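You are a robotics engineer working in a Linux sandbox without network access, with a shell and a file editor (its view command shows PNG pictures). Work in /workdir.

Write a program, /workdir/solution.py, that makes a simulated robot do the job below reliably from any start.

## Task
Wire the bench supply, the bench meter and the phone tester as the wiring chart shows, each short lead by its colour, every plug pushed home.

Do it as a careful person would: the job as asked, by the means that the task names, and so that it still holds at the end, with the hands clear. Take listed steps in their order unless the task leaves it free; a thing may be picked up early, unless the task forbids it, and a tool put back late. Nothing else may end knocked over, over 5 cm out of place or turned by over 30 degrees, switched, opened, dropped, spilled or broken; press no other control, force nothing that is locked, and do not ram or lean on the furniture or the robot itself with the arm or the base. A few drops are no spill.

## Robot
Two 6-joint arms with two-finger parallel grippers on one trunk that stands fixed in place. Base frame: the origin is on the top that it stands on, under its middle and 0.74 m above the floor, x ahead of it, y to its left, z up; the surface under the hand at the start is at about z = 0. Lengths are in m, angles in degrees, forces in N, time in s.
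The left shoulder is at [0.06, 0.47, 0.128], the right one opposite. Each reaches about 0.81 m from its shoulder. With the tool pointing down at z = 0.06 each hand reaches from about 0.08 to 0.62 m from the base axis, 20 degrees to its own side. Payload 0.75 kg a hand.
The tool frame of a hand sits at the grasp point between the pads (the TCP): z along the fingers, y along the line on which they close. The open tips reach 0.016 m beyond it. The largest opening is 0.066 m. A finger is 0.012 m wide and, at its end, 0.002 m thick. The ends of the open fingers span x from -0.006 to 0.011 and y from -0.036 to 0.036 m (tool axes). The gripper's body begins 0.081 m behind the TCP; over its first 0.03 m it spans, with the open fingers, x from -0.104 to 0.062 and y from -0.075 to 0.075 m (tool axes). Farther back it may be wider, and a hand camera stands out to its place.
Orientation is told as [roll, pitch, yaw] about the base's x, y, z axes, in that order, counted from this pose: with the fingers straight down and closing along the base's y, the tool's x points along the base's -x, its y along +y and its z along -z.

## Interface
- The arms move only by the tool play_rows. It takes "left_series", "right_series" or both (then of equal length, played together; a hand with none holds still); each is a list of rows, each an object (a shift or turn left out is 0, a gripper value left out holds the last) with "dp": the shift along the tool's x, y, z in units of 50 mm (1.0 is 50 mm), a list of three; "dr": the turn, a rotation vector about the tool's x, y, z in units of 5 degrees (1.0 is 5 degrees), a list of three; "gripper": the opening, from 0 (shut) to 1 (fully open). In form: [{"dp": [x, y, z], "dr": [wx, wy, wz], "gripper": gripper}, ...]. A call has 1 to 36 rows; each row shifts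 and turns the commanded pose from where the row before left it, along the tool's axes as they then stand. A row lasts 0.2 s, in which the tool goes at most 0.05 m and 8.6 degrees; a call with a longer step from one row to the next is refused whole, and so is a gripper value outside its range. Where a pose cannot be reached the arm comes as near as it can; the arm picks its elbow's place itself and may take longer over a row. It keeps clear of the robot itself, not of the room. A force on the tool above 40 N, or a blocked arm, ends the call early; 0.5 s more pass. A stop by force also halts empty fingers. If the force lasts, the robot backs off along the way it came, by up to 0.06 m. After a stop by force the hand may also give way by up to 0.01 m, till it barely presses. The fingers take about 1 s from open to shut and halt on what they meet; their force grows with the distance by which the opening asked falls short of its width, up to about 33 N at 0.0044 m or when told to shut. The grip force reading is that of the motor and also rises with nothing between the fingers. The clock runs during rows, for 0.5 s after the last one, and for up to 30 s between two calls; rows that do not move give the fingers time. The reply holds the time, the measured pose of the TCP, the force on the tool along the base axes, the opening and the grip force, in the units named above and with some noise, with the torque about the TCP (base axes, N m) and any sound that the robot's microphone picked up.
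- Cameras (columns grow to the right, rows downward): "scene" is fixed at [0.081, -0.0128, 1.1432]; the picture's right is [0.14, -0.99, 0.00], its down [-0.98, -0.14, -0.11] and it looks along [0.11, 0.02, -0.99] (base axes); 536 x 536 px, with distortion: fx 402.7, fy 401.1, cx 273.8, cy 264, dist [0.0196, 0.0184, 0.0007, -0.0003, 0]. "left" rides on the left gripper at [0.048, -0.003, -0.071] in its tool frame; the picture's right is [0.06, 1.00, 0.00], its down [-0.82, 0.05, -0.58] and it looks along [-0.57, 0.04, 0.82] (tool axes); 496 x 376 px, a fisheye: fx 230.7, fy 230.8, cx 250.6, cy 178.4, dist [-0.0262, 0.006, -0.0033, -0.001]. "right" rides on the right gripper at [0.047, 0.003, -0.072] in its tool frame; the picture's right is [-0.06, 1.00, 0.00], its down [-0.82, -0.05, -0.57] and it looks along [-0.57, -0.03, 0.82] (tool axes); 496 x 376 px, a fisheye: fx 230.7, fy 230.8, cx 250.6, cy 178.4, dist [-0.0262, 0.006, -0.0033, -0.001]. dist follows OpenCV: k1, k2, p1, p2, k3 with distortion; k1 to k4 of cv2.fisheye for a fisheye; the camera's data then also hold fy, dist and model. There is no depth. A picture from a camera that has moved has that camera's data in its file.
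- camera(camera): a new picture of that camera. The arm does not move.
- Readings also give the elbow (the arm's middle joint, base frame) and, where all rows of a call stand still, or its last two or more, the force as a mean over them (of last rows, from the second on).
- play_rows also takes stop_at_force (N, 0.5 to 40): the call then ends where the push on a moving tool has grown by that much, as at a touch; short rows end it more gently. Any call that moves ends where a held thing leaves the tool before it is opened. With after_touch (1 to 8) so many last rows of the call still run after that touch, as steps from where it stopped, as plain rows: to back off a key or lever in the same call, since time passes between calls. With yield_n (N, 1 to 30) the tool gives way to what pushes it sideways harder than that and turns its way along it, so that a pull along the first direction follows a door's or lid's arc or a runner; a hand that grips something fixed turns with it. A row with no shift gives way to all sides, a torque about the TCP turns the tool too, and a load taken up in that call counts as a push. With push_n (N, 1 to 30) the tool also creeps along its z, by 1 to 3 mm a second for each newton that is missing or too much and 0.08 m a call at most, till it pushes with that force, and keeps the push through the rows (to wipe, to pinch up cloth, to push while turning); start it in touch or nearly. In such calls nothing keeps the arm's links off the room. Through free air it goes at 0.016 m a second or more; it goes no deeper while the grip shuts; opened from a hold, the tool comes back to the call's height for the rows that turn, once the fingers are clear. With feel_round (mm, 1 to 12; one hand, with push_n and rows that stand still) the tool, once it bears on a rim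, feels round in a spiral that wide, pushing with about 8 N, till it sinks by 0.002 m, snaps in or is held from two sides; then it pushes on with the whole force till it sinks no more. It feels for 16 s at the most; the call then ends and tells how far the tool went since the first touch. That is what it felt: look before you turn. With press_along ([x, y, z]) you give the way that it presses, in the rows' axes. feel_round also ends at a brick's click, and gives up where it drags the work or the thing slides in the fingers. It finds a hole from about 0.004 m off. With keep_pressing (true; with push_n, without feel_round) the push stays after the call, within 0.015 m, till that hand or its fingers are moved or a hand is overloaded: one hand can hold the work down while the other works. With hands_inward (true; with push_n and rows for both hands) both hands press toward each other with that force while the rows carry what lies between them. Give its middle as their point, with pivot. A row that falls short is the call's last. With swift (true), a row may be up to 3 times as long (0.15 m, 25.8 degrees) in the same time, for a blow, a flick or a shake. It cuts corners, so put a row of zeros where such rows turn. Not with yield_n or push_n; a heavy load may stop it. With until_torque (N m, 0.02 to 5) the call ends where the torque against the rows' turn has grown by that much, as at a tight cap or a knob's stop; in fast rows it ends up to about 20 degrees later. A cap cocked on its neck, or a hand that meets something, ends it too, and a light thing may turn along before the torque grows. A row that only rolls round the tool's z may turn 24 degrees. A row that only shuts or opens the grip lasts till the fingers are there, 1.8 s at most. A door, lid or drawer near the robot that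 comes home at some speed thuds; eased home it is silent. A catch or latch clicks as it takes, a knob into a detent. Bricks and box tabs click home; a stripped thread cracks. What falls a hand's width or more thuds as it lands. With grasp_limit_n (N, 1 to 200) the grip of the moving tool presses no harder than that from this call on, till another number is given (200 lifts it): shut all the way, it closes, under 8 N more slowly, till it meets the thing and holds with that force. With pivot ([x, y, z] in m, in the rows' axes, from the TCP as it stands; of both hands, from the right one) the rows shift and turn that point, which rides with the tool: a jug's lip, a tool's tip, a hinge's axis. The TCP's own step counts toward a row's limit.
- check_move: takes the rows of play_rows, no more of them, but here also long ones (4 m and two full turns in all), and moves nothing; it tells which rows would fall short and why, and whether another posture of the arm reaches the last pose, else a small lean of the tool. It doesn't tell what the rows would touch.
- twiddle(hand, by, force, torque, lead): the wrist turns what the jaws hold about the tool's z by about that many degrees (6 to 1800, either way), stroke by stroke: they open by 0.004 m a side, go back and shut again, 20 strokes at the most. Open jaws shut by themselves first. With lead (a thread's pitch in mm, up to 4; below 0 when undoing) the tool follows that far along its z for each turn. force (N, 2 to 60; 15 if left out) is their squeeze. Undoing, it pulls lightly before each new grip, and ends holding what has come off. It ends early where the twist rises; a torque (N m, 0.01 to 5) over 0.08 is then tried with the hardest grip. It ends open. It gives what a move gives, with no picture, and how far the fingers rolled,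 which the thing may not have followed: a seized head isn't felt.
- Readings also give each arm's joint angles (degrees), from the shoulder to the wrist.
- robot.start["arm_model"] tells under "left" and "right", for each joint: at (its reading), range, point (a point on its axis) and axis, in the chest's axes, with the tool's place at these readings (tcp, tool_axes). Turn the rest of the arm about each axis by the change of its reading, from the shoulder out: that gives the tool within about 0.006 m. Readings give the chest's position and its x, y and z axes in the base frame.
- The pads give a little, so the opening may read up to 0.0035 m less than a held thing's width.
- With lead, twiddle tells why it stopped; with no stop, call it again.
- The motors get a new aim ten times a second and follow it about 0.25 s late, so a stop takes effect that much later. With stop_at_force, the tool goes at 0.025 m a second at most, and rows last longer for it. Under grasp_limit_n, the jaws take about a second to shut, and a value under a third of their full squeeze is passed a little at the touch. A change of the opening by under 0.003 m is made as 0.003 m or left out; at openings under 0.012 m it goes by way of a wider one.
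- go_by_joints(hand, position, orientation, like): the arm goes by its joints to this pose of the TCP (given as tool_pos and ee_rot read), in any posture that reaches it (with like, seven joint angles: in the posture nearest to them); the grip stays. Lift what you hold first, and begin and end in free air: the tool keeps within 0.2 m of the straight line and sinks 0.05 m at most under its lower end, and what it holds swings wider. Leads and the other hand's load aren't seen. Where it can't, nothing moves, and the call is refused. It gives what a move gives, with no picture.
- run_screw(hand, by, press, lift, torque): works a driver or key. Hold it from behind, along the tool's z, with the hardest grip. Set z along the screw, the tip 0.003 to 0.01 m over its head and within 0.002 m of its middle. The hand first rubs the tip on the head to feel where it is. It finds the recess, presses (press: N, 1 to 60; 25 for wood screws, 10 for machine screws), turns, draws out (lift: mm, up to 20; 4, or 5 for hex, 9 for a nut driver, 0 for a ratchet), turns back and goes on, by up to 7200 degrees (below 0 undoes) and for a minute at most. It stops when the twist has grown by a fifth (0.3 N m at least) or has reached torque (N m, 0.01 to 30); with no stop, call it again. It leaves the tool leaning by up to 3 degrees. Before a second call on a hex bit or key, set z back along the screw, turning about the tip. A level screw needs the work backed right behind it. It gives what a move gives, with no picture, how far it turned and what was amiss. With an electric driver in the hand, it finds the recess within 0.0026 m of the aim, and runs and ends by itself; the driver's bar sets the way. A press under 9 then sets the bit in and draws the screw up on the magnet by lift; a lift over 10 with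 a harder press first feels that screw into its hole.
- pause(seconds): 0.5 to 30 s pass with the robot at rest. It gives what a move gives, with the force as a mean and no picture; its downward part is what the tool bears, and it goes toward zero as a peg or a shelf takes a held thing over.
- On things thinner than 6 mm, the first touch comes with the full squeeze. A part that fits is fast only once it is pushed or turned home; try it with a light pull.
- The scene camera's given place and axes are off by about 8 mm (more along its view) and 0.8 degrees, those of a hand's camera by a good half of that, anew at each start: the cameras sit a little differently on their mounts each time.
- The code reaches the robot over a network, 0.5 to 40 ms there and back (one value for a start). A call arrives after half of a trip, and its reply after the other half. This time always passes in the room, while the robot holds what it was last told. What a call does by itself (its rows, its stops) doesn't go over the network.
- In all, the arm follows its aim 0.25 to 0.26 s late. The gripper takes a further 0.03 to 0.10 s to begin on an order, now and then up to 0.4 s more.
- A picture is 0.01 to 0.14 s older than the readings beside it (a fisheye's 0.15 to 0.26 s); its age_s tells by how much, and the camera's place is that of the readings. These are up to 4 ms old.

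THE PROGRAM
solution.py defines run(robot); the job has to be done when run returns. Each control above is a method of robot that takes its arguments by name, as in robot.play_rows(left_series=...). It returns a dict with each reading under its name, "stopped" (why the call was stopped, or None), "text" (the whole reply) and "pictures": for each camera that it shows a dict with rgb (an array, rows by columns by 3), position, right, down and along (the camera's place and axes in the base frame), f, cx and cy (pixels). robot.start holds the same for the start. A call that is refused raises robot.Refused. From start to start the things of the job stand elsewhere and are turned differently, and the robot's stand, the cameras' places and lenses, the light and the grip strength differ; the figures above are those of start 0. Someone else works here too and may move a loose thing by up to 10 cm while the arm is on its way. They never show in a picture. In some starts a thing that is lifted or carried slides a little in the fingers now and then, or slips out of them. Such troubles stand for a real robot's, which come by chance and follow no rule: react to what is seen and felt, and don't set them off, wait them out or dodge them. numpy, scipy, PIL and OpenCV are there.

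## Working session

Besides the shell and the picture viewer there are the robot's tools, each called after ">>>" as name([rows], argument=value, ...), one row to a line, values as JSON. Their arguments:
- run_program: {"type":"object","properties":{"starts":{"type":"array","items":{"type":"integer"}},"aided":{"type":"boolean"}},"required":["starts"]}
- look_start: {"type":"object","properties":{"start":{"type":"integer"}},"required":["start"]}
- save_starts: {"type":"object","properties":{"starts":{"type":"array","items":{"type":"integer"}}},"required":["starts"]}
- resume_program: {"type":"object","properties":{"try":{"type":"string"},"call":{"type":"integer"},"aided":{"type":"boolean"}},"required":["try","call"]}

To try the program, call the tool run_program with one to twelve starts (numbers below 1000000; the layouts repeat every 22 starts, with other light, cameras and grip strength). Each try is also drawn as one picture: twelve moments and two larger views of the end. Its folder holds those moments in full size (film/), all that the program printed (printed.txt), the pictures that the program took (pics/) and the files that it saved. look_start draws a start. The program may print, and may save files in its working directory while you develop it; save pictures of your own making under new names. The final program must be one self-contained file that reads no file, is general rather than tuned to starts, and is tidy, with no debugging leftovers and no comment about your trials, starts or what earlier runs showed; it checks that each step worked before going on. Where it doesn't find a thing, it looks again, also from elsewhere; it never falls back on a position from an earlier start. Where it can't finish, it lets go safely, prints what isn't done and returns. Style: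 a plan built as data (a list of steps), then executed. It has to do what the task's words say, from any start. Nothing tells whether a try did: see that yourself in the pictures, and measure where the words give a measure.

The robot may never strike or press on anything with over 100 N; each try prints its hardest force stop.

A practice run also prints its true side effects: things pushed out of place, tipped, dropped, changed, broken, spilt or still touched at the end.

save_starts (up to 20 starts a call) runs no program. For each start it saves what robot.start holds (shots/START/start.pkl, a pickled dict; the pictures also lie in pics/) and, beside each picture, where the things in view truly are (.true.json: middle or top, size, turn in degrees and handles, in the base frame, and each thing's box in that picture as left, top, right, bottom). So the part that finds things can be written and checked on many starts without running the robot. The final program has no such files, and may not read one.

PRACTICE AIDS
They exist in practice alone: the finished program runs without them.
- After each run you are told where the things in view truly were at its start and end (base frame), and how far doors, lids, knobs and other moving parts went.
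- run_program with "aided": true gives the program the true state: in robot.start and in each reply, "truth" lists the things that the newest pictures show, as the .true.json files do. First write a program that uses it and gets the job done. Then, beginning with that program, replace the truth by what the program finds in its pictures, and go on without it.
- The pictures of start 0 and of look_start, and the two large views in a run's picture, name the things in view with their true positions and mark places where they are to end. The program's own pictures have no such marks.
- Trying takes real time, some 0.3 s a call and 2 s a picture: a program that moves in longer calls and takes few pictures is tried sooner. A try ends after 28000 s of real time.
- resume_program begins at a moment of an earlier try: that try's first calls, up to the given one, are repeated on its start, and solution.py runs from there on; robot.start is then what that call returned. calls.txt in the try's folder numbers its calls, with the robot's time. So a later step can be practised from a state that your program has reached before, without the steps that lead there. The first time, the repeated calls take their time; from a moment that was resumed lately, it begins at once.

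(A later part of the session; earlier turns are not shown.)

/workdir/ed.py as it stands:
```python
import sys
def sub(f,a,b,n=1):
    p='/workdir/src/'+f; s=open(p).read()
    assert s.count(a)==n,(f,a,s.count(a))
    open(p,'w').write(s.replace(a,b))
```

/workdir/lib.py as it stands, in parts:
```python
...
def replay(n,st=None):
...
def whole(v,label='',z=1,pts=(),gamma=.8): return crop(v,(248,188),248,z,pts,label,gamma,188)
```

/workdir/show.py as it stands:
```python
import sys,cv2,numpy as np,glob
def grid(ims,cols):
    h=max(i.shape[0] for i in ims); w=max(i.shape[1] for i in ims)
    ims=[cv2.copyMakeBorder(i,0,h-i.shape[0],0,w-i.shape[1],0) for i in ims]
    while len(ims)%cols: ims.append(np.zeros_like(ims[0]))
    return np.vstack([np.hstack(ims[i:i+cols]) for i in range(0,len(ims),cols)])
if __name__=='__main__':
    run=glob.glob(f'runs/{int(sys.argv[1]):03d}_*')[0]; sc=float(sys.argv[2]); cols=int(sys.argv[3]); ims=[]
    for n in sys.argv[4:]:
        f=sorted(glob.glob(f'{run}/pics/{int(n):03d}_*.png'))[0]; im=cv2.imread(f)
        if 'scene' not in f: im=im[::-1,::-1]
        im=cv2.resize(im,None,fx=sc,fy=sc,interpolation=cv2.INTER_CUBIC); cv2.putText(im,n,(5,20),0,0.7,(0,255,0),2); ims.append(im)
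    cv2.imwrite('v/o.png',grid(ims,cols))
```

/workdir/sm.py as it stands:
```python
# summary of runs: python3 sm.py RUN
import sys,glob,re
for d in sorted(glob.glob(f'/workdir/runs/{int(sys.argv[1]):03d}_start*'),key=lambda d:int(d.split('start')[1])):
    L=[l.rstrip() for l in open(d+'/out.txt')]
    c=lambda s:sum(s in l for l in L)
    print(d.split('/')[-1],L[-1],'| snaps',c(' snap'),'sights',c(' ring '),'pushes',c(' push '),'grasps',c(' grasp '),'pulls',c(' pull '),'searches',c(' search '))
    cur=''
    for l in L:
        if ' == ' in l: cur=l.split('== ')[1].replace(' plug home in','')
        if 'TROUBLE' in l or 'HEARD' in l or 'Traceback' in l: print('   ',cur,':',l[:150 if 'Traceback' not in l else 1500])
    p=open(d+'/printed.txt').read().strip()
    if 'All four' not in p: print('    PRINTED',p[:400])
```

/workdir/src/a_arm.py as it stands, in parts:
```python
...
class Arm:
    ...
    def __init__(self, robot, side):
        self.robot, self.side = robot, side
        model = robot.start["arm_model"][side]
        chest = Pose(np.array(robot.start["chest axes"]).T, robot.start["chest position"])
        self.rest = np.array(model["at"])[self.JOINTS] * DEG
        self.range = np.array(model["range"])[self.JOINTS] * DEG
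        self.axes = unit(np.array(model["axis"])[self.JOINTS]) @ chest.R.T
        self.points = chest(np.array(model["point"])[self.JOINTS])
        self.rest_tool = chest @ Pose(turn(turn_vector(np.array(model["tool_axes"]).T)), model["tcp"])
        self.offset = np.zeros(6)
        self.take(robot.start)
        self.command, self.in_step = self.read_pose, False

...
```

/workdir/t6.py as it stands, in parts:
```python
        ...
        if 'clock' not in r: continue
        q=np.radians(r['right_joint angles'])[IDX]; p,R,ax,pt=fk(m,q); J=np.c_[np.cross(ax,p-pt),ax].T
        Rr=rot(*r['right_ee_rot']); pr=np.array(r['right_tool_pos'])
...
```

```bash
cd /workdir && python3 sm.py 12 | cut -c1-170
```

```text
012_start1 980 END real s 1223 cpu 48 | snaps 8 sights 24 pushes 90 grasps 11 pulls 0 searches 11
    red supply + : 265 TROUBLE the plug lies badly in the fingers
    blue tester ID : 604 TROUBLE the plug lies badly in the fingers
    yellow meter COM : 888 TROUBLE the socket is not where it was
012_start6 1500 END real s 2173 cpu 51 | snaps 7 sights 36 pushes 124 grasps 11 pulls 1 searches 12
    yellow tester + : 741 TROUBLE the pin does not find the hole
    yellow tester + : 1055 TROUBLE the pin does not find the hole
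    yellow tester + : 1357 TROUBLE the pin does not find the hole
    yellow meter COM : 1500 Traceback (most recent call last): File "solution.py", line 1224, in run try: _run(Rec(robot)) ~~~~^^^^^^^^^^^^ File "solution.py", line 1184,
    PRINTED 
012_start7 568 END real s 776 cpu 47 | snaps 8 sights 9 pushes 101 grasps 10 pulls 2 searches 10
012_start12 716 END real s 877 cpu 66 | snaps 7 sights 9 pushes 83 grasps 8 pulls 9 searches 40
    blue supply ID : 396 TROUBLE the blue lead cannot be gripped where it lies
    blue supply ID : 423 TROUBLE the blue lead cannot be gripped where it lies
    blue supply ID : 450 TROUBLE the blue lead cannot be gripped where it lies
    blue supply ID : 477 TROUBLE the blue lead cannot be gripped where it lies
    blue supply ID : 504 TROUBLE the blue lead cannot be gripped where it lies
    blue supply ID : 649 TROUBLE the blue lead cannot be gripped where it lies
    blue supply ID : 676 TROUBLE the blue lead cannot be gripped where it lies
    blue supply ID : 703 TROUBLE the blue lead cannot be gripped where it lies
    PRINTED Not done: blue plug home in supply ID (the blue lead cannot be gripped where it lies).
012_start16 821 END real s 1061 cpu 48 | snaps 6 sights 15 pushes 72 grasps 10 pulls 2 searches 37
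    black supply - : 396 TROUBLE no loose black plug is to be seen
    black supply - : 399 TROUBLE not found: supply
    black supply - : 402 TROUBLE not found: supply
    black supply - : 405 TROUBLE not found: supply
    black supply - : 408 TROUBLE not found: supply
    blue tester ID : 411 TROUBLE not found: tester
    blue tester ID : 414 TROUBLE not found: tester
    blue tester ID : 417 TROUBLE not found: tester
    blue tester ID : 420 TROUBLE not found: tester
    blue tester ID : 423 TROUBLE not found: tester
    blue supply ID : 426 TROUBLE not found: supply
    blue supply ID : 429 TROUBLE not found: supply
    blue supply ID : 432 TROUBLE not found: supply
    blue supply ID : 435 TROUBLE not found: supply
    blue supply ID : 438 TROUBLE not found: supply
    yellow tester + : 441 TROUBLE not found: tester
    yellow tester + : 444 TROUBLE not found: tester
    yellow tester + : 447 TROUBLE not found: tester
    yellow tester + : 450 TROUBLE not found: tester
    yellow tester + : 453 TROUBLE not found: tester
    yellow meter COM : 456 TROUBLE not found: meter
    yellow meter COM : 459 TROUBLE not found: meter
    yellow meter COM : 462 TROUBLE not found: meter
    yellow meter COM : 465 TROUBLE not found: meter
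    yellow meter COM : 468 TROUBLE not found: meter
    red meter A : 471 TROUBLE not found: meter
    red meter A : 474 TROUBLE not found: meter
    red meter A : 477 TROUBLE not found: meter
    yellow meter COM : 480 TROUBLE not found: meter
    yellow meter COM : 483 TROUBLE not found: meter
    yellow meter COM : 486 TROUBLE not found: meter
    red supply + : 489 TROUBLE not found: supply
    red supply + : 492 TROUBLE not found: supply
    red supply + : 495 TROUBLE not found: supply
    black supply - : 498 TROUBLE not found: supply
    black supply - : 501 TROUBLE not found: supply
    black supply - : 506 TROUBLE not found: supply
    blue supply ID : 533 TROUBLE the arm was stopped: stopped in row 9 (right hand): the held thing left the tool; the commanded pose is now the measured one
    blue supply ID : 557 TROUBLE the arm was stopped: stopped in row 10 (right hand): the held thing left the tool; the commanded pose is now the measured one
    PRINTED Not done: black plug home in supply - (not found: supply).
Not done: yellow plug home in meter COM (not found: meter).
Not done: red plug home in meter A (not found: meter).
Not done: red plug home in supply + (not found: supply).
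012_start17 1500 END real s 1775 cpu 173 | snaps 4 sights 4 pushes 93 grasps 6 pulls 1 searches 241
    blue tester ID : 366 TROUBLE the arm was stopped: stopped in row 4 (right hand): the held thing left the tool; the commanded pose is now the measured one
    blue tester ID : 507 TROUBLE no loose blue plug is to be seen
    blue tester ID : 629 TROUBLE no loose blue plug is to be seen
    blue tester ID : 751 TROUBLE no loose blue plug is to be seen
    blue tester ID : 875 TROUBLE no loose blue plug is to be seen
    blue supply ID : 1021 TROUBLE no loose blue plug is to be seen
    blue supply ID : 1147 TROUBLE no loose blue plug is to be seen
    blue supply ID : 1264 TROUBLE no loose blue plug is to be seen
    blue supply ID : 1375 TROUBLE no loose blue plug is to be seen
    blue supply ID : 1493 TROUBLE no loose blue plug is to be seen
    yellow tester + : 1500 Traceback (most recent call last): File "solution.py", line 1224, in run try: _run(Rec(robot)) ~~~~^^^^^^^^^^^^ File "solution.py", line 1184, 
    PRINTED 
```

```bash
cd /workdir && grep -v ' settled \| touch \| grips \| held \| search ' runs/012_start17/out.txt | awk '$1<215' | cut -c1-110
```

```text
0 == finding the instruments, and so all wiring
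37 survey 12 43 0.21 [0. 0.15 -0.44 1.88 1.06 -1.72] {'tester': (([0.3868, -0.3016, 0.]), (-3.8)), 'supply': (
37 == finding the leads
49 leads {'red': [[0.319, -0.162], [0.333, -0.274]], 'black': [[0.351, -0.402], [0.401, -0.501], [0.27, -0.548
49 == red plug home in meter A
52 front meter [443.9 -11.9] 13.1 ('true', [0.449, -0.016], 13.0)
52 in socket ('meter', 'A') 0.0 [0. 0. 0. 0. 0. 0.]
61 examine red 2 0.99 [317.7 -163.5 6. 1.5 2.2 5.1] ('err', ([-4.7, 2.6, 0.4]), 1, -2)
66 grasp [0.6 0.6 -0.5 -0. 0.1 0.1]
72 ring [0.4 0. 0.]
79 try 3 [3.1 0.2 0.5]
80 push 5.0 0.0 [-10.9 0. 0.5 0.2 0.5 -0.1] [-14. -10. -0.]
81 push 5.4 0.0 [-8.3 0.3 0.7 0.2 0.2 -0.2] [-12. -9. -1.]
82 push 4.7 0.0 [-7.4 0.1 0.5 0.1 0.2 -0.1] [-15. -10. -0.]
83 push 5.9 0.0 [-7. 0.2 0.5 0. 0.3 -0.] [-17. -11. 0.]
84 push 7.5 0.0 [-6.8 0.2 0.5 0.1 0.4 0.] [-13. -6. 1.]
85 push 9.2 0.0 [-5.8 0.6 0.6 0.2 0.4 0.1] [-16. -7. -1.]
86 push 10.3 0.0 [-4.5 1.5 0.5 0.2 0.3 0.] [-18. -9. -2.]
87 push 11.0 0.0 [-2.8 2. 0.6 0.1 0.2 0.1] [-18. -7. -1.]
88 push 11.3 0.0 [-2.1 2.7 0.7 0.2 0.3 0.1] [-20. -9. -2.]
89 push 12.5 0.0 [-1.6 3.3 0.6 0.2 0.4 0.] [-21. -8. -1.]
90 push 14.1 2.0 [0.2 5.1 0.7 0.2 0.2 0.2] [-14. 1. 2.]
91 push 14.3 0.0 [1.2 6.2 1.1 0.4 0.1 -0.2] [-22. -7. -2.]
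92 push 15.2 0.0 [2.2 7.1 0.9 0.4 0.1 -0.3] [-23. -8. -2.]
93 push 16.3 0.0 [3.4 8.2 1.1 0.5 0.2 -0.4] [-23. -6. -3.]
94 push 17.1 0.0 [4.5 9.4 1.3 0.8 0. -0.7] [-23. -4. -2.]
95 push 18.0 0.0 [5.7 10.9 1.3 0.9 -0. -0.8] [-26. -6. -3.]
96 push 18.8 0.0 [7.8 12.7 1.5 1.1 -0.1 -1.4] [-26. -6. -3.]
97 push 18.7 0.0 [9.2 13.8 1.4 1. 0.2 -1.9] [-26. -5. -2.]
98 push 19.4 0.0 [10.4 14.7 1.6 1.2 0.1 -2.5] [-24. -4. -2.]
99 push 20.1 0.0 [13.1 16.6 1.7 1.3 -0. -3.1] [-26. -5. -3.]
100 push 19.6 0.0 [14.5 17.8 1.7 1.2 0. -3.5] [-26. -6. -3.]
101 push 20.2 0.0 [15.2 17.9 1.6 0.7 0.4 -4.1] [-32. -11. 0.]
102 push 19.4 0.0 [15.3 17.8 1.5 0.5 0.6 -4.4] [-33. -13. 0.]
103 push 17.9 2.0 [15.9 17.7 1.3 0.5 0.6 -5.] [-26. -7. 4.]
104 push 19.3 0.0 [15.9 17.6 1.3 0.3 0.7 -5.3] [-33. -14. 1.]
105 push 17.9 2.0 [16.4 17.6 1.1 0.3 0.7 -5.8] [-27. -9. 3.]
106 push 19.4 2.5 [17. 17.5 1.2 0.3 0.6 -6.1] [-28. -8. 3.]
107 push 20.8 0.0 [17. 17.4 1.3 0.3 0.7 -6.4] [-31. -11. 2.]
108 push 20.7 2.0 [17.4 17.3 1.2 0.3 0.6 -7.] [-24. -1. 6.]
109 push 22.3 2.5 [18.6 17.2 1.5 0.3 0.6 -7.2] [-33. -13. -0.]
110 push 20.9 0.0 [18.7 17.1 1.4 0.4 0.6 -7.6] [-31. -12. 1.]
111 push 20.6 2.0 [19.6 17.1 1.4 0.5 0.5 -8.2] [-23. -2. 3.]
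112 push 21.7 0.0 [19.7 17. 1.5 0.5 0.5 -8.3] [-32. -14. -0.]
113 push 20.7 2.0 [22.9 16.3 1.4 0.1 0.1 -8.5] [-23. -4. 3.] snap
120 front meter [456.6 -3.4] 0.6 ('true', [0.462, -0.008], 0.0)
120 in socket ('meter', 'A') 1.0 [-1. 0.1 0. -1.1 -0.1 1.8]
120 == red plug home in supply +
123 front supply [456.8 -165.7] 0.5 ('true', [0.461, -0.17], 0.0)
123 in socket ('supply', '+') 0.0 [0. 0. 0. 0. 0. 0.]
132 examine red 2 0.99 [326.6 -282.2 6.2 -0.5 1.4 -48.3] ('err', ([-3.4, 2.7, 0.4]), 1, -1)
138 grasp [1. 0.8 -0.4 0.2 0.1 -0.1]
144 ring [0.9 -0.4 -0.]
155 try 3 [2.5 0.1 0.3]
156 try 6 [4. 0.1 0.2]
157 push 5.0 0.0 [-9.1 -0.5 0.4 -0.3 0.2 0.] [-9. -5. 0.]
158 push 5.0 0.0 [-8.4 -0.4 0.3 -0.3 0.2 -0.1] [-12. -8. 1.]
159 push 6.2 0.0 [-8. -0.3 0.3 -0.3 0.4 -0.3] [-15. -10. 2.]
160 push 7.9 0.0 [-7.7 -0.2 0.3 -0.1 0.4 -0.3] [-15. -4. 8.]
161 push 9.6 0.0 [-7.4 -0.2 0.2 -0. 0.4 -0.4] [-18. -8. 3.]
162 push 11.3 0.0 [-6.8 -0.2 0.3 -0.2 0.5 -0.4] [-21. -10. 1.]
163 push 12.7 0.0 [-6.1 0.5 0.1 0. 0.4 -0.6] [-18. -3. 4.]
164 push 14.0 0.0 [-5.8 0.5 0.2 -0. 0.4 -0.4] [-22. -7. 3.]
165 push 15.7 2.0 [-5. 0.4 0.2 -0.1 0.4 -0.4] [-22. -4. 4.]
166 push 16.9 0.0 [-5. 0.5 0.2 -0.1 0.5 -0.5] [-26. -7. 6.]
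167 push 18.9 2.0 [-0.5 0.2 0.9 0.1 0.1 -0.2] [-21. -5. -2.] snap
174 front supply [457.2 -165.6] 0.0 ('true', [0.461, -0.17], -1.0)
174 in socket ('supply', '+') 1.0 [-1.2 0.2 0. 0.8 0.1 0.5]
174 == black plug home in supply -
177 front supply [457.5 -165.4] -0.0 ('true', [0.461, -0.17], -1.0)
177 in socket ('supply', '-') 0.0 [-0. 0.1 -0. -2.6 -0. -0.2]
186 examine black 2 0.99 [354.1 -400.3 6.4 0.4 0.5 24.1] ('err', ([-2.5, 3.5, 0.4]), 0, 0)
194 grasp [0.9 -0.2 -0. 0.3 0.4 -0.]
200 ring [0.3 -0.5 0.]
212 try 3 [3.7 0.3 0.3]
213 push 5.0 0.0 [-10.8 -0.5 0.4 -0.1 0.3 0.7] [-10. -6. 1.]
214 push 5.8 0.0 [-7.9 -0.7 0.6 -0.2 0.2 1.] [-9. -4. -0.]
```

View /workdir/runs/012_start17/film.png

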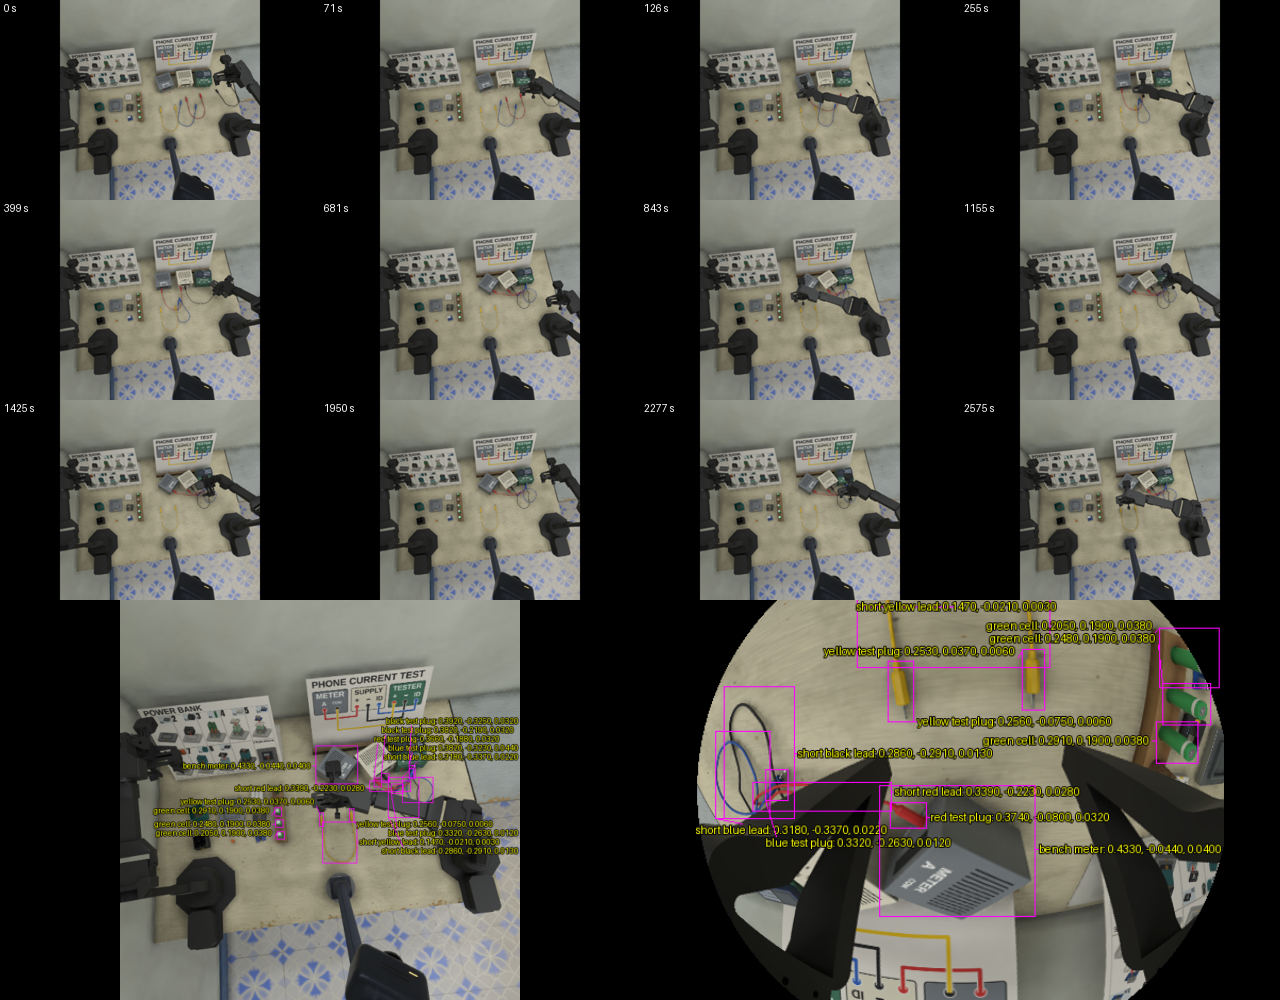

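```bash
cd /workdir && grep -v ' settled \| touch \| push ' runs/012_start17/out.txt | awk '$1>300 && $1<385' | cut -c1-190; cat > vw.py <<'EOF'
# python3 vw.py RUN START from to [cols] [scale]  | or list of calls with commas
from lib import *
n,st=int(sys.argv[1]),int(sys.argv[2]); L,V,T=replay(n,st)
if ',' in sys.argv[3]: ks=[int(k) for k in sys.argv[3].split(',') if k]; a=sys.argv[4:]
else: ks=[k for k in V if int(sys.argv[3])<=k<=int(sys.argv[4])]; a=sys.argv[5:]
cols=int(a[0]) if a else 3; z=float(a[1]) if len(a)>1 else 1
print([(k,V[k].tool.p.round(3).tolist()) for k in ks])
cv2.imwrite('v/o.png',grid([whole(V[k],k,z) for k in ks],cols))
EOF
python3 vw.py 12 17 318 372 3 0.85
```

```text
344 front tester [459.1 -306.4] 0.4 ('true', [0.462, -0.311], 0.0)
344 in socket ('tester', '-') 1.0 [-1.6 0.2 0. 6.1 -0.1 0.5]
344 == blue plug home in tester ID
347 front tester [459.2 -306.5] 0.3 ('true', [0.462, -0.311], 0.0)
347 in socket ('tester', 'ID') 0.0 [0. 0. 0. 0. 0. 0.]
350 search blue [([0.301, -0.103], -10), ([0.319, -0.112], 19)]
356 examine blue 2 0.96 [300.6 -103.4 6.1 2. 1.7 -9.5] ('err', ([-4.7, 2.3, 0.4]), 1, -2)
356 grips [17. 5. 20. 6. 35. 11. 40. 13. 7. 3. 8. 4. 5. 3. 6. 3.]
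361 grasp [-0.5 1. 0.4 0.4 0.2 0.]
364 held 0.84 False [-0.8 -0.2 0. -0.5 -0.4 -0.2] ('err', ([-5.6, 2.6, 0.2]), 0, -2)
366 TROUBLE the arm was stopped: stopped in row 4 (right hand): the held thing left the tool; the commanded pose is now the measured one
370 == blue plug home in tester ID
374 front tester [456.1 -316.4] 3.8 ('true', [0.459, -0.321], 3.0)
374 in socket ('tester', 'ID') 0.07 [-11.9 0.3 -0. -1.2 -0.4 -1.5]
377 search blue [([0.323, -0.251], 134)]
383 search blue [([0.323, -0.25], 132)]
[(344, [0.374, -0.307, 0.109]), (347, [0.37, -0.307, 0.11]), (350, [0.276, -0.173, 0.149]), (353, [0.305, -0.118, 0.086]), (356, [0.287, -0.099, 0.056]), (364, [0.253, -0.092, 0.068])]
```

View /workdir/v/o.png

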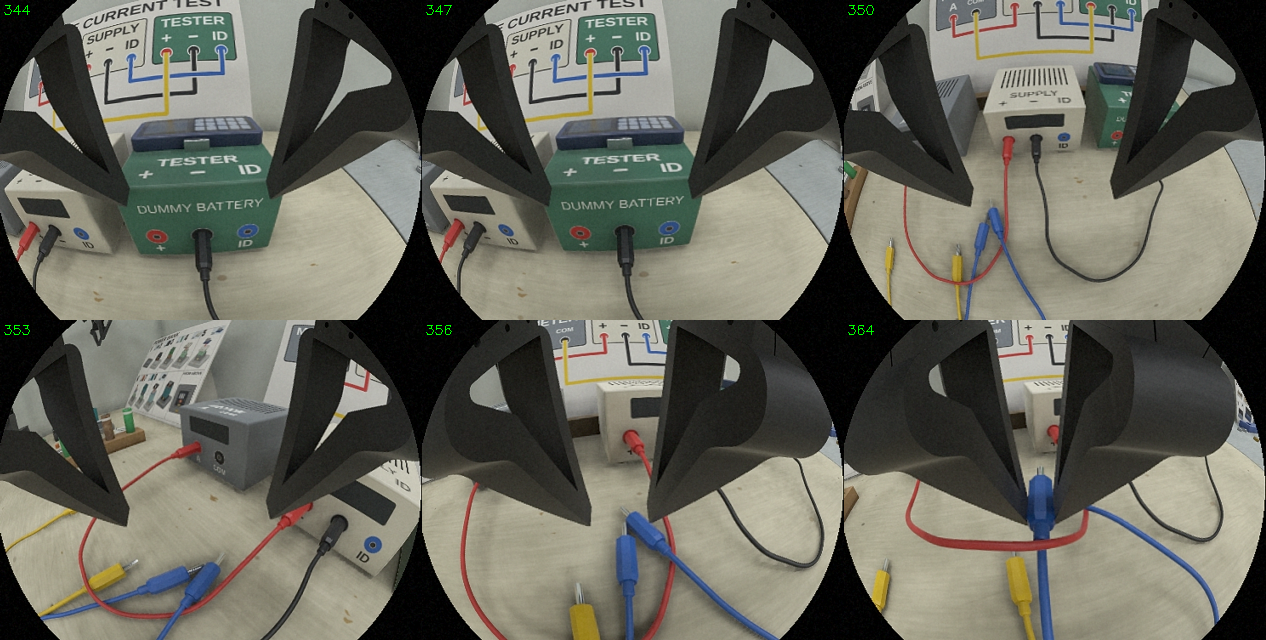

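```bash
cd /workdir && grep -v ' settled \| touch \| push \| try ' runs/012_start12/out.txt | awk '$1>300 && $1<425' | cut -c1-150; python3 vw.py 12 12 305 396 3 0.85
```

```text
325 held 0.96 False [-0. 0.1 0. -0.2 -0.1 0.3] ('err', ([-2.3, -9.7, -0.2]), -1, -1)
325 ring [-0. -0.3 0.]
346 held 0.97 False [-0. 0. 0. -0.2 -0. 0.1] ('err', ([-3.1, -10.6, -0.]), -1, -1)
346 ring [0.5 -0. 0.]
372 front tester [459.8 -325.1] -1.3 ('true', [0.462, -0.312], 0.0)
372 in socket ('tester', 'ID') 0.97 [-1. -0.3 0. -2.6 -0. -1.2]
372 == blue plug home in supply ID
375 front supply [460.3 -183.1] -4.7 ('true', [0.459, -0.17], -3.0)
375 in socket ('supply', 'ID') 0.0 [0. 0. 0. 0. 0. 0.]
378 search blue []
381 search blue []
384 search blue []
387 search blue [([0.363, -0.137], 43)]
393 examine blue 2 0.67 [361.7 -137.8 6.2 -0.2 4.9 40.3] ('err', ([1.7, -10.6, 0.1]), -3, 0)
393 grips [48. 46. 46. 46. 46. 44. 44. 45. 53. 53. 53. 52. 61. 60. 60. 60.]
396 pull 0 []
396 TROUBLE the blue lead cannot be gripped where it lies
399 == blue plug home in supply ID
402 front supply [460.3 -183.2] -4.9 ('true', [0.459, -0.17], -3.0)
402 in socket ('supply', 'ID') 0.0 [0. 0. 0. 0. 0. 0.]
405 search blue []
408 search blue []
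411 search blue []
414 search blue [([0.363, -0.137], 43)]
420 examine blue 2 0.71 [361.8 -137.5 5.9 0.5 5.6 40.4] ('err', ([1.8, -10.3, -0.2]), -2, 0)
420 grips [44. 47. 47. 45. 43. 44. 44. 43. 50. 53. 53. 51. 58. 62. 62. 60.]
423 pull 0 []
423 TROUBLE the blue lead cannot be gripped where it lies
[(325, [0.357, -0.357, 0.044]), (346, [0.357, -0.357, 0.044]), (372, [0.37, -0.322, 0.111]), (375, [0.37, -0.175, 0.11]), (378, [0.349, -0.154, 0.15]), (381, [0.388, -0.154, 0.15]), (384, [0.299, -0.152, 0.15]), (387, [0.208, -0.153, 0.15]), (390, [0.353, -0.147, 0.088]), (393, [0.351, -0.148, 0.055]), (396, [0.324, -0.17, 0.132])]
```

View /workdir/v/o.png

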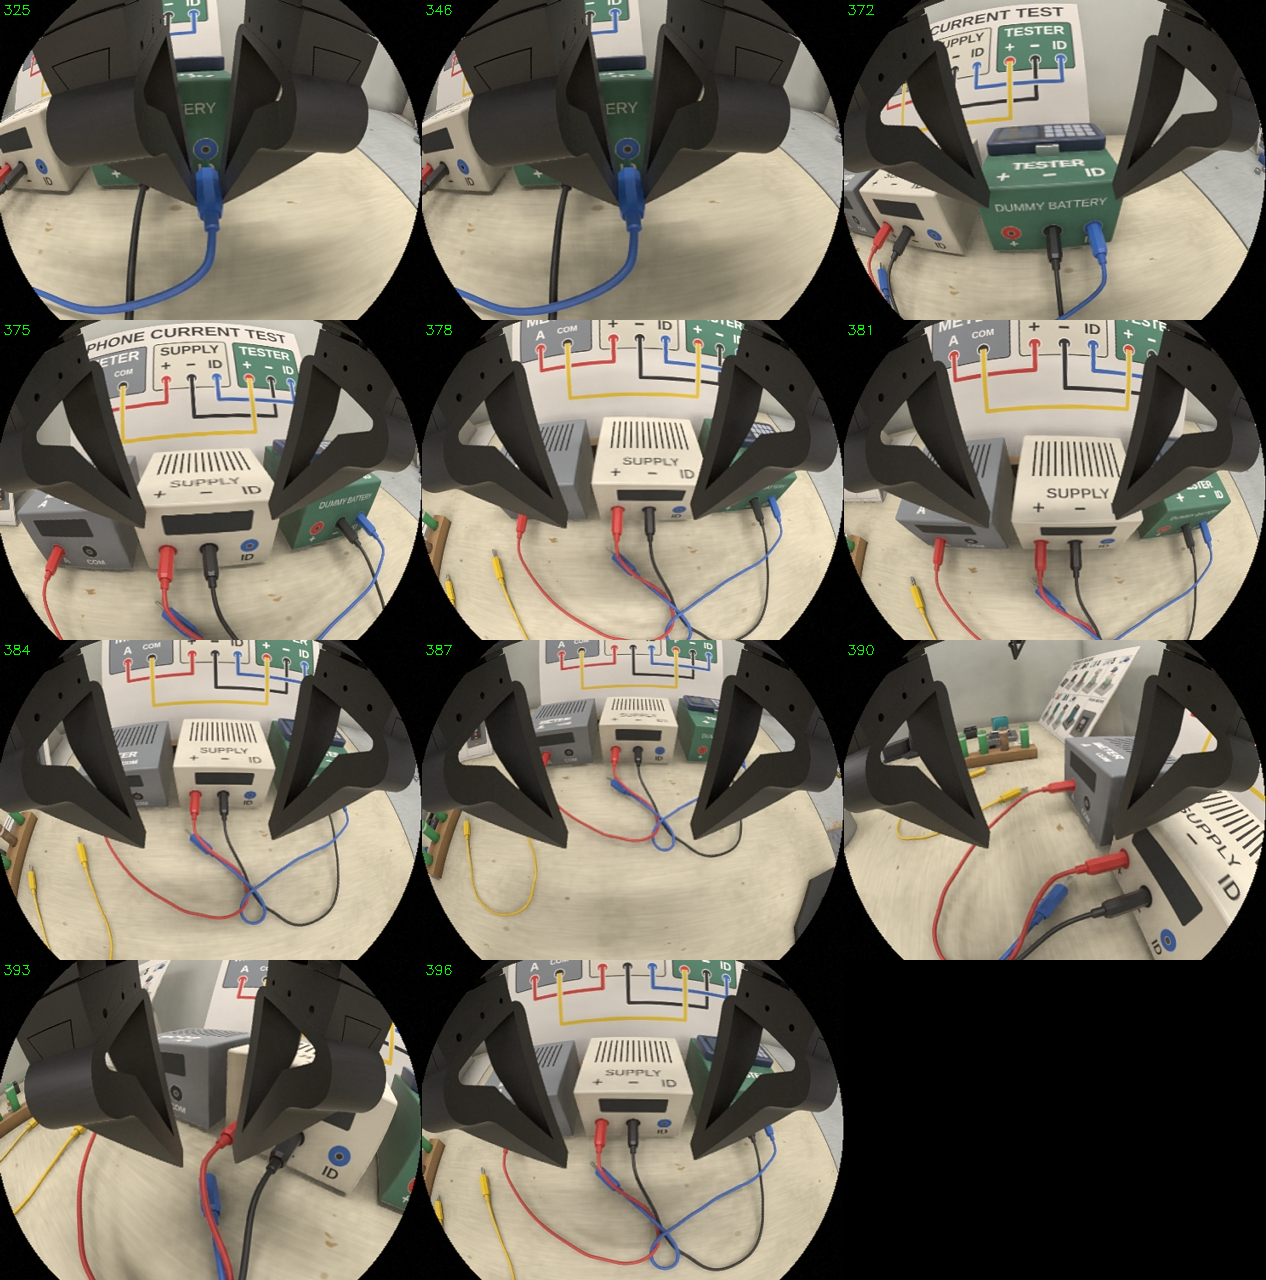

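```bash
cd /workdir && grep -v ' settled \| touch \| push \| try \| ring ' runs/012_start16/out.txt | awk '$1>215 && $1<400' | cut -c1-130 | grep -v 'black \[\]'; grep -v ' settled \| touch \| push \| try \| ring ' runs/012_start16/out.txt | awk '$1>500 && $1<620' | cut -c1-130; python3 - <<'EOF'
from lib import *
L,V,T=replay(12,16)
print([(k,V[k].tool.p.round(2).tolist()) for k in V if 250<k<410 or 500<k<600])
print(L[395]['r']['right_joint angles'],L[0]['r']['arm_model']['right']['range'])
EOF
```

```text
224 held 0.85 False [0. -0.1 0. -0. -0.2 -0.1] ('err', ([-5.4, 11.7, -0.7]), 1, -1)
241 held 0.86 False [-0. -0. 0. -0.2 0. 0.] ('err', ([-5.4, 11.8, -0.3]), 1, 0)
273 front supply [456.1 -156.2] 1.0 ('true', [0.462, -0.17], 0.0)
273 in socket ('supply', '+') 1.0 [-0.5 0.3 0. 2.1 -0. 0.6]
273 == black plug home in tester -
276 front tester [459.2 -291.3] 1.7 ('true', [0.461, -0.305], 0.0)
276 in socket ('tester', '-') 0.0 [0. 0. 0. 0. 0. 0.]
279 search black [([0.326, -0.132], -8), ([0.195, -0.34], -51)]
285 examine black 2 1.0 [195.1 -339.4 4.7 -0.1 0.2 -50.2] ('err', ([-0.6, 5.6, -1.3]), 2, 0)
285 grips [0. 1. 1. 1. 1. 1. 1. 2. 1. 2. 2. 2. 2. 2. 2. 3.]
292 grasp [0.3 0.7 -0.3 0.4 0. -0.]
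295 held 0.62 False [0.1 0. 0. -0.2 -0.1 0.1] ('err', ([-1.1, 5.2, -0.7]), 1, 0)
298 held 0.53 False [0. -0.2 0. 0.2 -0.1 -0.5] ('err', ([-1. , 11.1, -1.2]), 1, 0)
319 held 0.57 False [-0. 0.1 0. -0.1 -0.1 0.2] ('err', ([-0.7, 11.5, -1.]), 1, 0)
346 held 0.56 False [-0.1 0.1 0. -0.1 0. 0.1] ('err', ([-1.5, 11. , -0.7]), 2, 1)
375 front tester [460.1 -291.5] 1.8 ('true', [0.462, -0.305], 0.0)
375 in socket ('tester', '-') 0.97 [-0.6 -0.1 0. 1. 0.1 0.3]
375 == black plug home in supply -
378 front supply [456.3 -156.2] 1.0 ('true', [0.462, -0.17], 0.0)
378 in socket ('supply', '-') 0.0 [0. 0. 0. 0. 0. 0.]
381 search black [([0.278, -0.128], -171)]
387 examine black 2 0.38 [312.8 -118.7 8.1 2.4 -1.8 19.8] ('err', ([-21.1, 8.8, 0.7]), 6, 6)
390 search black [([0.328, -0.118], 16)]
396 examine black 2 0.42 [283.1 -127.9 5.9 -7.4 15.5 -161.1] ('err', ([-31. , 6.4, -1.7]), -176, 7)
396 TROUBLE no loose black plug is to be seen
399 == black plug home in supply -
399 TROUBLE not found: supply
501 == black plug home in supply -
501 TROUBLE not found: supply
506 == black plug home in supply -
506 TROUBLE not found: supply
509 == blue plug home in supply ID
512 front supply [456.4 -156.1] 0.9 ('true', [0.462, -0.17], 0.0)
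512 in socket ('supply', 'ID') 0.0 [0. 0. 0. 0. 0. 0.]
515 search blue [([0.3, -0.114], 5), ([0.301, -0.049], -13)]
521 examine blue 2 1.0 [301.2 -48.7 4.7 -5.9 0. -12.9] ('err', ([-8. , 9.6, -1.4]), 1, 1)
521 grips [0. 1. 1. 1. 1. 1. 1. 2. 1. 2. 2. 2. 2. 2. 2. 3.]
531 grasp [0.2 -0.3 0.3 0.1 -0.7 0.3]
533 TROUBLE the arm was stopped: stopped in row 9 (right hand): the held thing left the tool; the commanded pose is now the measur
537 == blue plug home in supply ID
541 front supply [456.2 -156.] 1.1 ('true', [0.462, -0.17], 0.0)
541 in socket ('supply', 'ID') 0.0 [0. 0. 0. 0. 0. 0.]
544 search blue [([0.276, -0.042], -12), ([0.299, -0.103], 7)]
550 examine blue 2 0.97 [275.6 -41.3 5.4 0.8 1.3 -12.] ('err', ([-8.7, 8.9, -0.4]), 2, -1)
550 grips [0. 1. 1. 1. 1. 1. 1. 2. 1. 2. 2. 2. 2. 2. 2. 3.]
555 grasp [-0.5 -0.1 -0.1 0.2 1. -0.4]
557 TROUBLE the arm was stopped: stopped in row 10 (right hand): the held thing left the tool; the commanded pose is now the measu
561 == blue plug home in supply ID
565 front supply [455.7 -156.2] 1.1 ('true', [0.462, -0.17], 0.0)
565 in socket ('supply', 'ID') 0.0 [0. 0. 0. 0. 0. 0.]
568 search blue [([0.274, -0.031], -2), ([0.296, -0.082], 21)]
574 examine blue 2 1.0 [274.7 -30.9 5.3 0.2 0.7 -1.9] ('err', ([-8.8, 9.5, -0.6]), 2, -1)
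574 grips [0. 1. 1. 1. 1. 1. 1. 2. 1. 2. 2. 2. 2. 2. 2. 3.]
579 grasp [-0.3 -0.3 -0.2 0.3 1. -0.]
582 held 0.75 False [0.2 -0.1 0. 0.2 0. -0.2] ('err', ([-8. , 7.9, -0.5]), 2, -1)
585 held 0.78 False [0.1 0.1 0. -0.1 -0.3 0.1] ('err', ([-4.3, 11. , -0.7]), 2, 0)
609 front supply [456.6 -157.3] 0.8 ('true', [0.462, -0.17], 0.0)
609 in socket ('supply', 'ID') 1.0 [0. -0.5 0. -1.4 0.1 0.1]
609 == yellow plug home in tester +
612 front tester [460. -291.3] 1.7 ('true', [0.462, -0.305], 0.0)
612 in socket ('tester', '+') 0.0 [0. 0. 0. 0. 0. 0.]
615 search yellow [([0.266, 0.014], 8), ([0.252, 0.127], 9)]
[(273, [0.36, -0.16, 0.11]), (276, [0.37, -0.29, 0.11]), (279, [0.29, -0.22, 0.15]), (282, [0.18, -0.33, 0.09]), (285, [0.18, -0.33, 0.06]), (295, [0.17, -0.31, 0.07]), (298, [0.35, -0.29, 0.05]), (319, [0.36, -0.29, 0.05]), (346, [0.36, -0.29, 0.04]), (375, [0.37, -0.3, 0.11]), (378, [0.36, -0.16, 0.11]), (381, [0.33, -0.17, 0.15]), (384, [0.29, -0.13, 0.09]), (387, [0.3, -0.12, 0.06]), (390, [0.29, -0.13, 0.15]), (393, [0.31, -0.12, 0.09]), (396, [0.3, -0.12, 0.06]), (512, [0.36, -0.17, 0.12]), (515, [0.29, -0.1, 0.15]), (518, [0.28, -0.05, 0.09]), (521, [0.28, -0.04, 0.05]), (541, [0.37, -0.16, 0.11]), (544, [0.27, -0.1, 0.15]), (547, [0.26, -0.04, 0.09]), (550, [0.26, -0.04, 0.06]), (565, [0.37, -0.16, 0.11]), (568, [0.26, -0.1, 0.15]), (571, [0.26, -0.03, 0.09]), (574, [0.26, -0.03, 0.06]), (582, [0.23, -0.03, 0.07]), (585, [0.35, -0.19, 0.04])]
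[50.6, 29.4, 0.0, 83.7, 6.2, 84.5, -148.7] [[-175.0, 175.0], [-104.0, 70.0], [0.0, 0.0], [2.0, 178.0], [-175.0, 175.0], [-105.0, 126.0], [-175.0, 175.0]]
```

```bash
cd /workdir && python3 - <<'EOF'
from lib import *
L,V,T=replay(12,16)
print([k for k in V if k<273])
EOF
grep -v ' settled \| touch \| push \| try \| ring \| held ' runs/012_start16/out.txt | awk '$1>40 && $1<215' | cut -c1-130; python3 vw.py 12 16 279,381,387,515,521,544,550,568,582 3 0.85
```

```text
[4, 7, 10, 13, 16, 19, 22, 25, 28, 31, 34, 37, 40, 43, 46, 49, 52, 55, 65, 68, 94, 117, 141, 186, 189, 192, 195, 198, 206, 209, 224, 241]
43 leads {'red': [[0.363, -0.166], [0.342, -0.277]], 'black': [[0.257, -0.241], [0.198, -0.335], [0.408, -0.092]], 'blue': [[0.302
43 == red plug home in meter A
46 front meter [452.3 -21.5] 1.5 ('true', [0.461, -0.035], 0.0)
46 in socket ('meter', 'A') 0.0 [0. 0. 0. 0. 0. 0.]
49 search red [([0.362, -0.167], -10), ([0.343, -0.278], -10)]
55 examine red 2 0.99 [362.3 -167.2 5. -0.5 0.1 -10.1] ('err', ([-5.1, 10.6, -1.]), 2, 0)
55 grips [0. 1. 1. 1. 1. 1. 1. 2. 1. 2. 2. 2. 2. 2. 2. 3.]
62 grasp [0.5 -0.2 -0.1 0.5 1. -0.1]
186 front meter [452.9 -22.2] 1.4 ('true', [0.462, -0.036], 0.0)
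186 in socket ('meter', 'A') 1.0 [-0.6 0.2 0. -4.9 0. 0.1]
186 == red plug home in supply +
189 front supply [455.8 -156.8] 1.5 ('true', [0.461, -0.17], 0.0)
189 in socket ('supply', '+') 0.0 [0. 0. 0. 0. 0. 0.]
192 search red [([0.338, -0.284], -40)]
198 examine red 2 1.0 [337.9 -283.9 4.8 0.2 0.6 -40.8] ('err', ([-2.1, 9.9, -1.1]), 1, -1)
198 grips [0. 1. 1. 1. 1. 1. 1. 2. 1. 2. 2. 2. 2. 2. 2. 3.]
203 grasp [-0.4 0.9 0.3 0.8 -0.1 -0.]
[(279, [0.286, -0.223, 0.15]), (381, [0.331, -0.166, 0.149]), (387, [0.298, -0.121, 0.055]), (515, [0.287, -0.104, 0.149]), (521, [0.283, -0.045, 0.055]), (544, [0.274, -0.099, 0.15]), (550, [0.26, -0.038, 0.055]), (568, [0.262, -0.098, 0.149]), (582, [0.234, -0.032, 0.066])]
```

View /workdir/v/o.png

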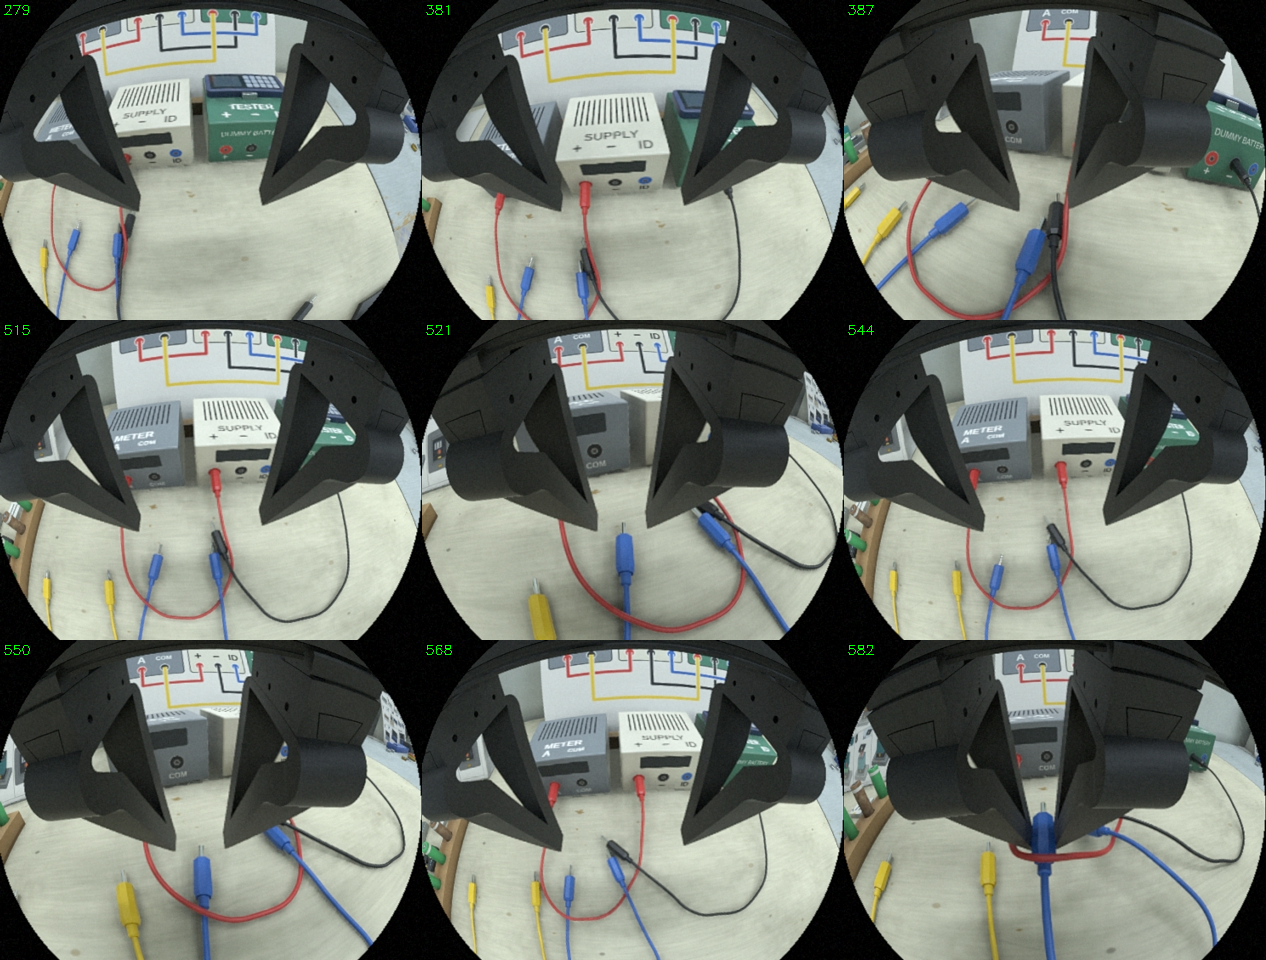

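```bash
cd /workdir
awk '$1>455 && $1<620' runs/012_start6/out.txt | cut -c1-120 | sed 's/settled/s/; s/touch/t/' | awk '{ if ($2=="s"||$2=="t"||$2=="try") printf "%s ", substr($0,index($0,$2)); else print "\n" $0 }' | grep -v '^$'; sed -n 2p runs/012_start6/out.txt
```

```text
461 grasp [0.9 -1. 0.3 -0.4 0.9 -0.7]
464 held 0.97 False [-0.3 0.2 0. -0. 1. 0.2] ('err', ([-12.4, 6.3, -0.1]), 1, -1)
467 held 0.87 False [0.2 -0. 0. 0. 0.1 -0.1] ('err', ([-7.6, 8.7, 0.5]), 1, -1)
467 ring [0.2 0. 0.]
s [-1.1 0. 0.2] t [1.8 -0.4 0.3] try 3 [1.9 -0.3 0.3] try 6 [2.1 -0.4 0.4] s [-1. -0.3 0.4] t [1.7 -0.7 0.4] try 3 [1.8 -1. 0.3] try 6 [2.2 -1.2 0.5] 
494 held 0.91 False [0. -0.1 0. 0.1 0. -0.4] ('err', ([-7.6, 9.3, 0.3]), 1, -1)
494 ring [-0.4 -1. 0.]
s [-1.2 -0.3 1.1] t [1.6 -0.4 0.7] try 3 [1.7 -0.4 0.7] try 6 [1.8 -0.5 0.8] s [-2.1 -0.3 1.3] t [1.5 -0.9 1.1] try 3 [1.5 -0.8 1.1] try 6 [1.6 -0.8 1.1] 
527 held 0.91 False [-0.1 0. 0. 0.1 0.1 -0.] ('err', ([-8.1, 8.8, 0.4]), 1, -1)
527 ring [0.7 0.4 0.]
s [-1.7 -0.1 -0.2] t [0.9 -0.3 -0.7] try 3 [1. -0.2 -0.6] try 6 [2.4 -0. 0.4] s [-1.6 -0.3 -0.6] t [1. 0.1 -0.5] try 3 [1.5 -0.4 -0.2] try 6 [2.4 -0.2 0.4] 
554 held 0.88 False [-0. 0. 0. -0.1 0. 0.] ('err', ([-7.4, 9.1, 0.2]), 0, 0)
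554 ring [-0.3 0.2 0.]
s [-2.4 1.4 0.1] t [2.4 -0. 0.4] try 3 [2.5 -0.3 0.5] try 6 [2.5 -0.3 0.6] s [-1.6 1.1 0.2] t [1.9 -0.3 0.4] try 3 [2. -0.4 0.5] try 6 [2.2 -0.6 0.6] 
581 held 0.88 False [-0.1 -0. 0. 0.1 0.2 -0.1] ('err', ([-8. , 8.6, 0.2]), 0, -1)
581 ring [-0.3 -0.7 0.]
s [-1.5 -0.9 0.4] t [1. -0.6 -0.1] try 3 [1. -0.6 0.1] try 6 [1.3 -0.5 0.4] s [-1.4 -0.8 0.5] t [0.3 -1.9 -0.] try 3 [0.3 -2. -0.1] try 6 [0.4 -2. 0.2] 
610 held 0.87 False [-0.1 0. 0. -0.1 -0. 0.] ('err', ([-7.8, 9.4, 0.1]), 1, 0)
610 ring [1. 0.6 0.]
s [-2.8 0.5 1.7] 
37 survey 12 46 0.23 [-0. -0.17 0.22 3.5 1.13 1.41] {'tester': (([0.3861, -0.2989, 0.]), (-8.0)), 'supply': (([0.3959, -0.1574, 0.]), (1.5)), 'meter': (([0.3844, -0.0208, 0.]), (4.0))}
```

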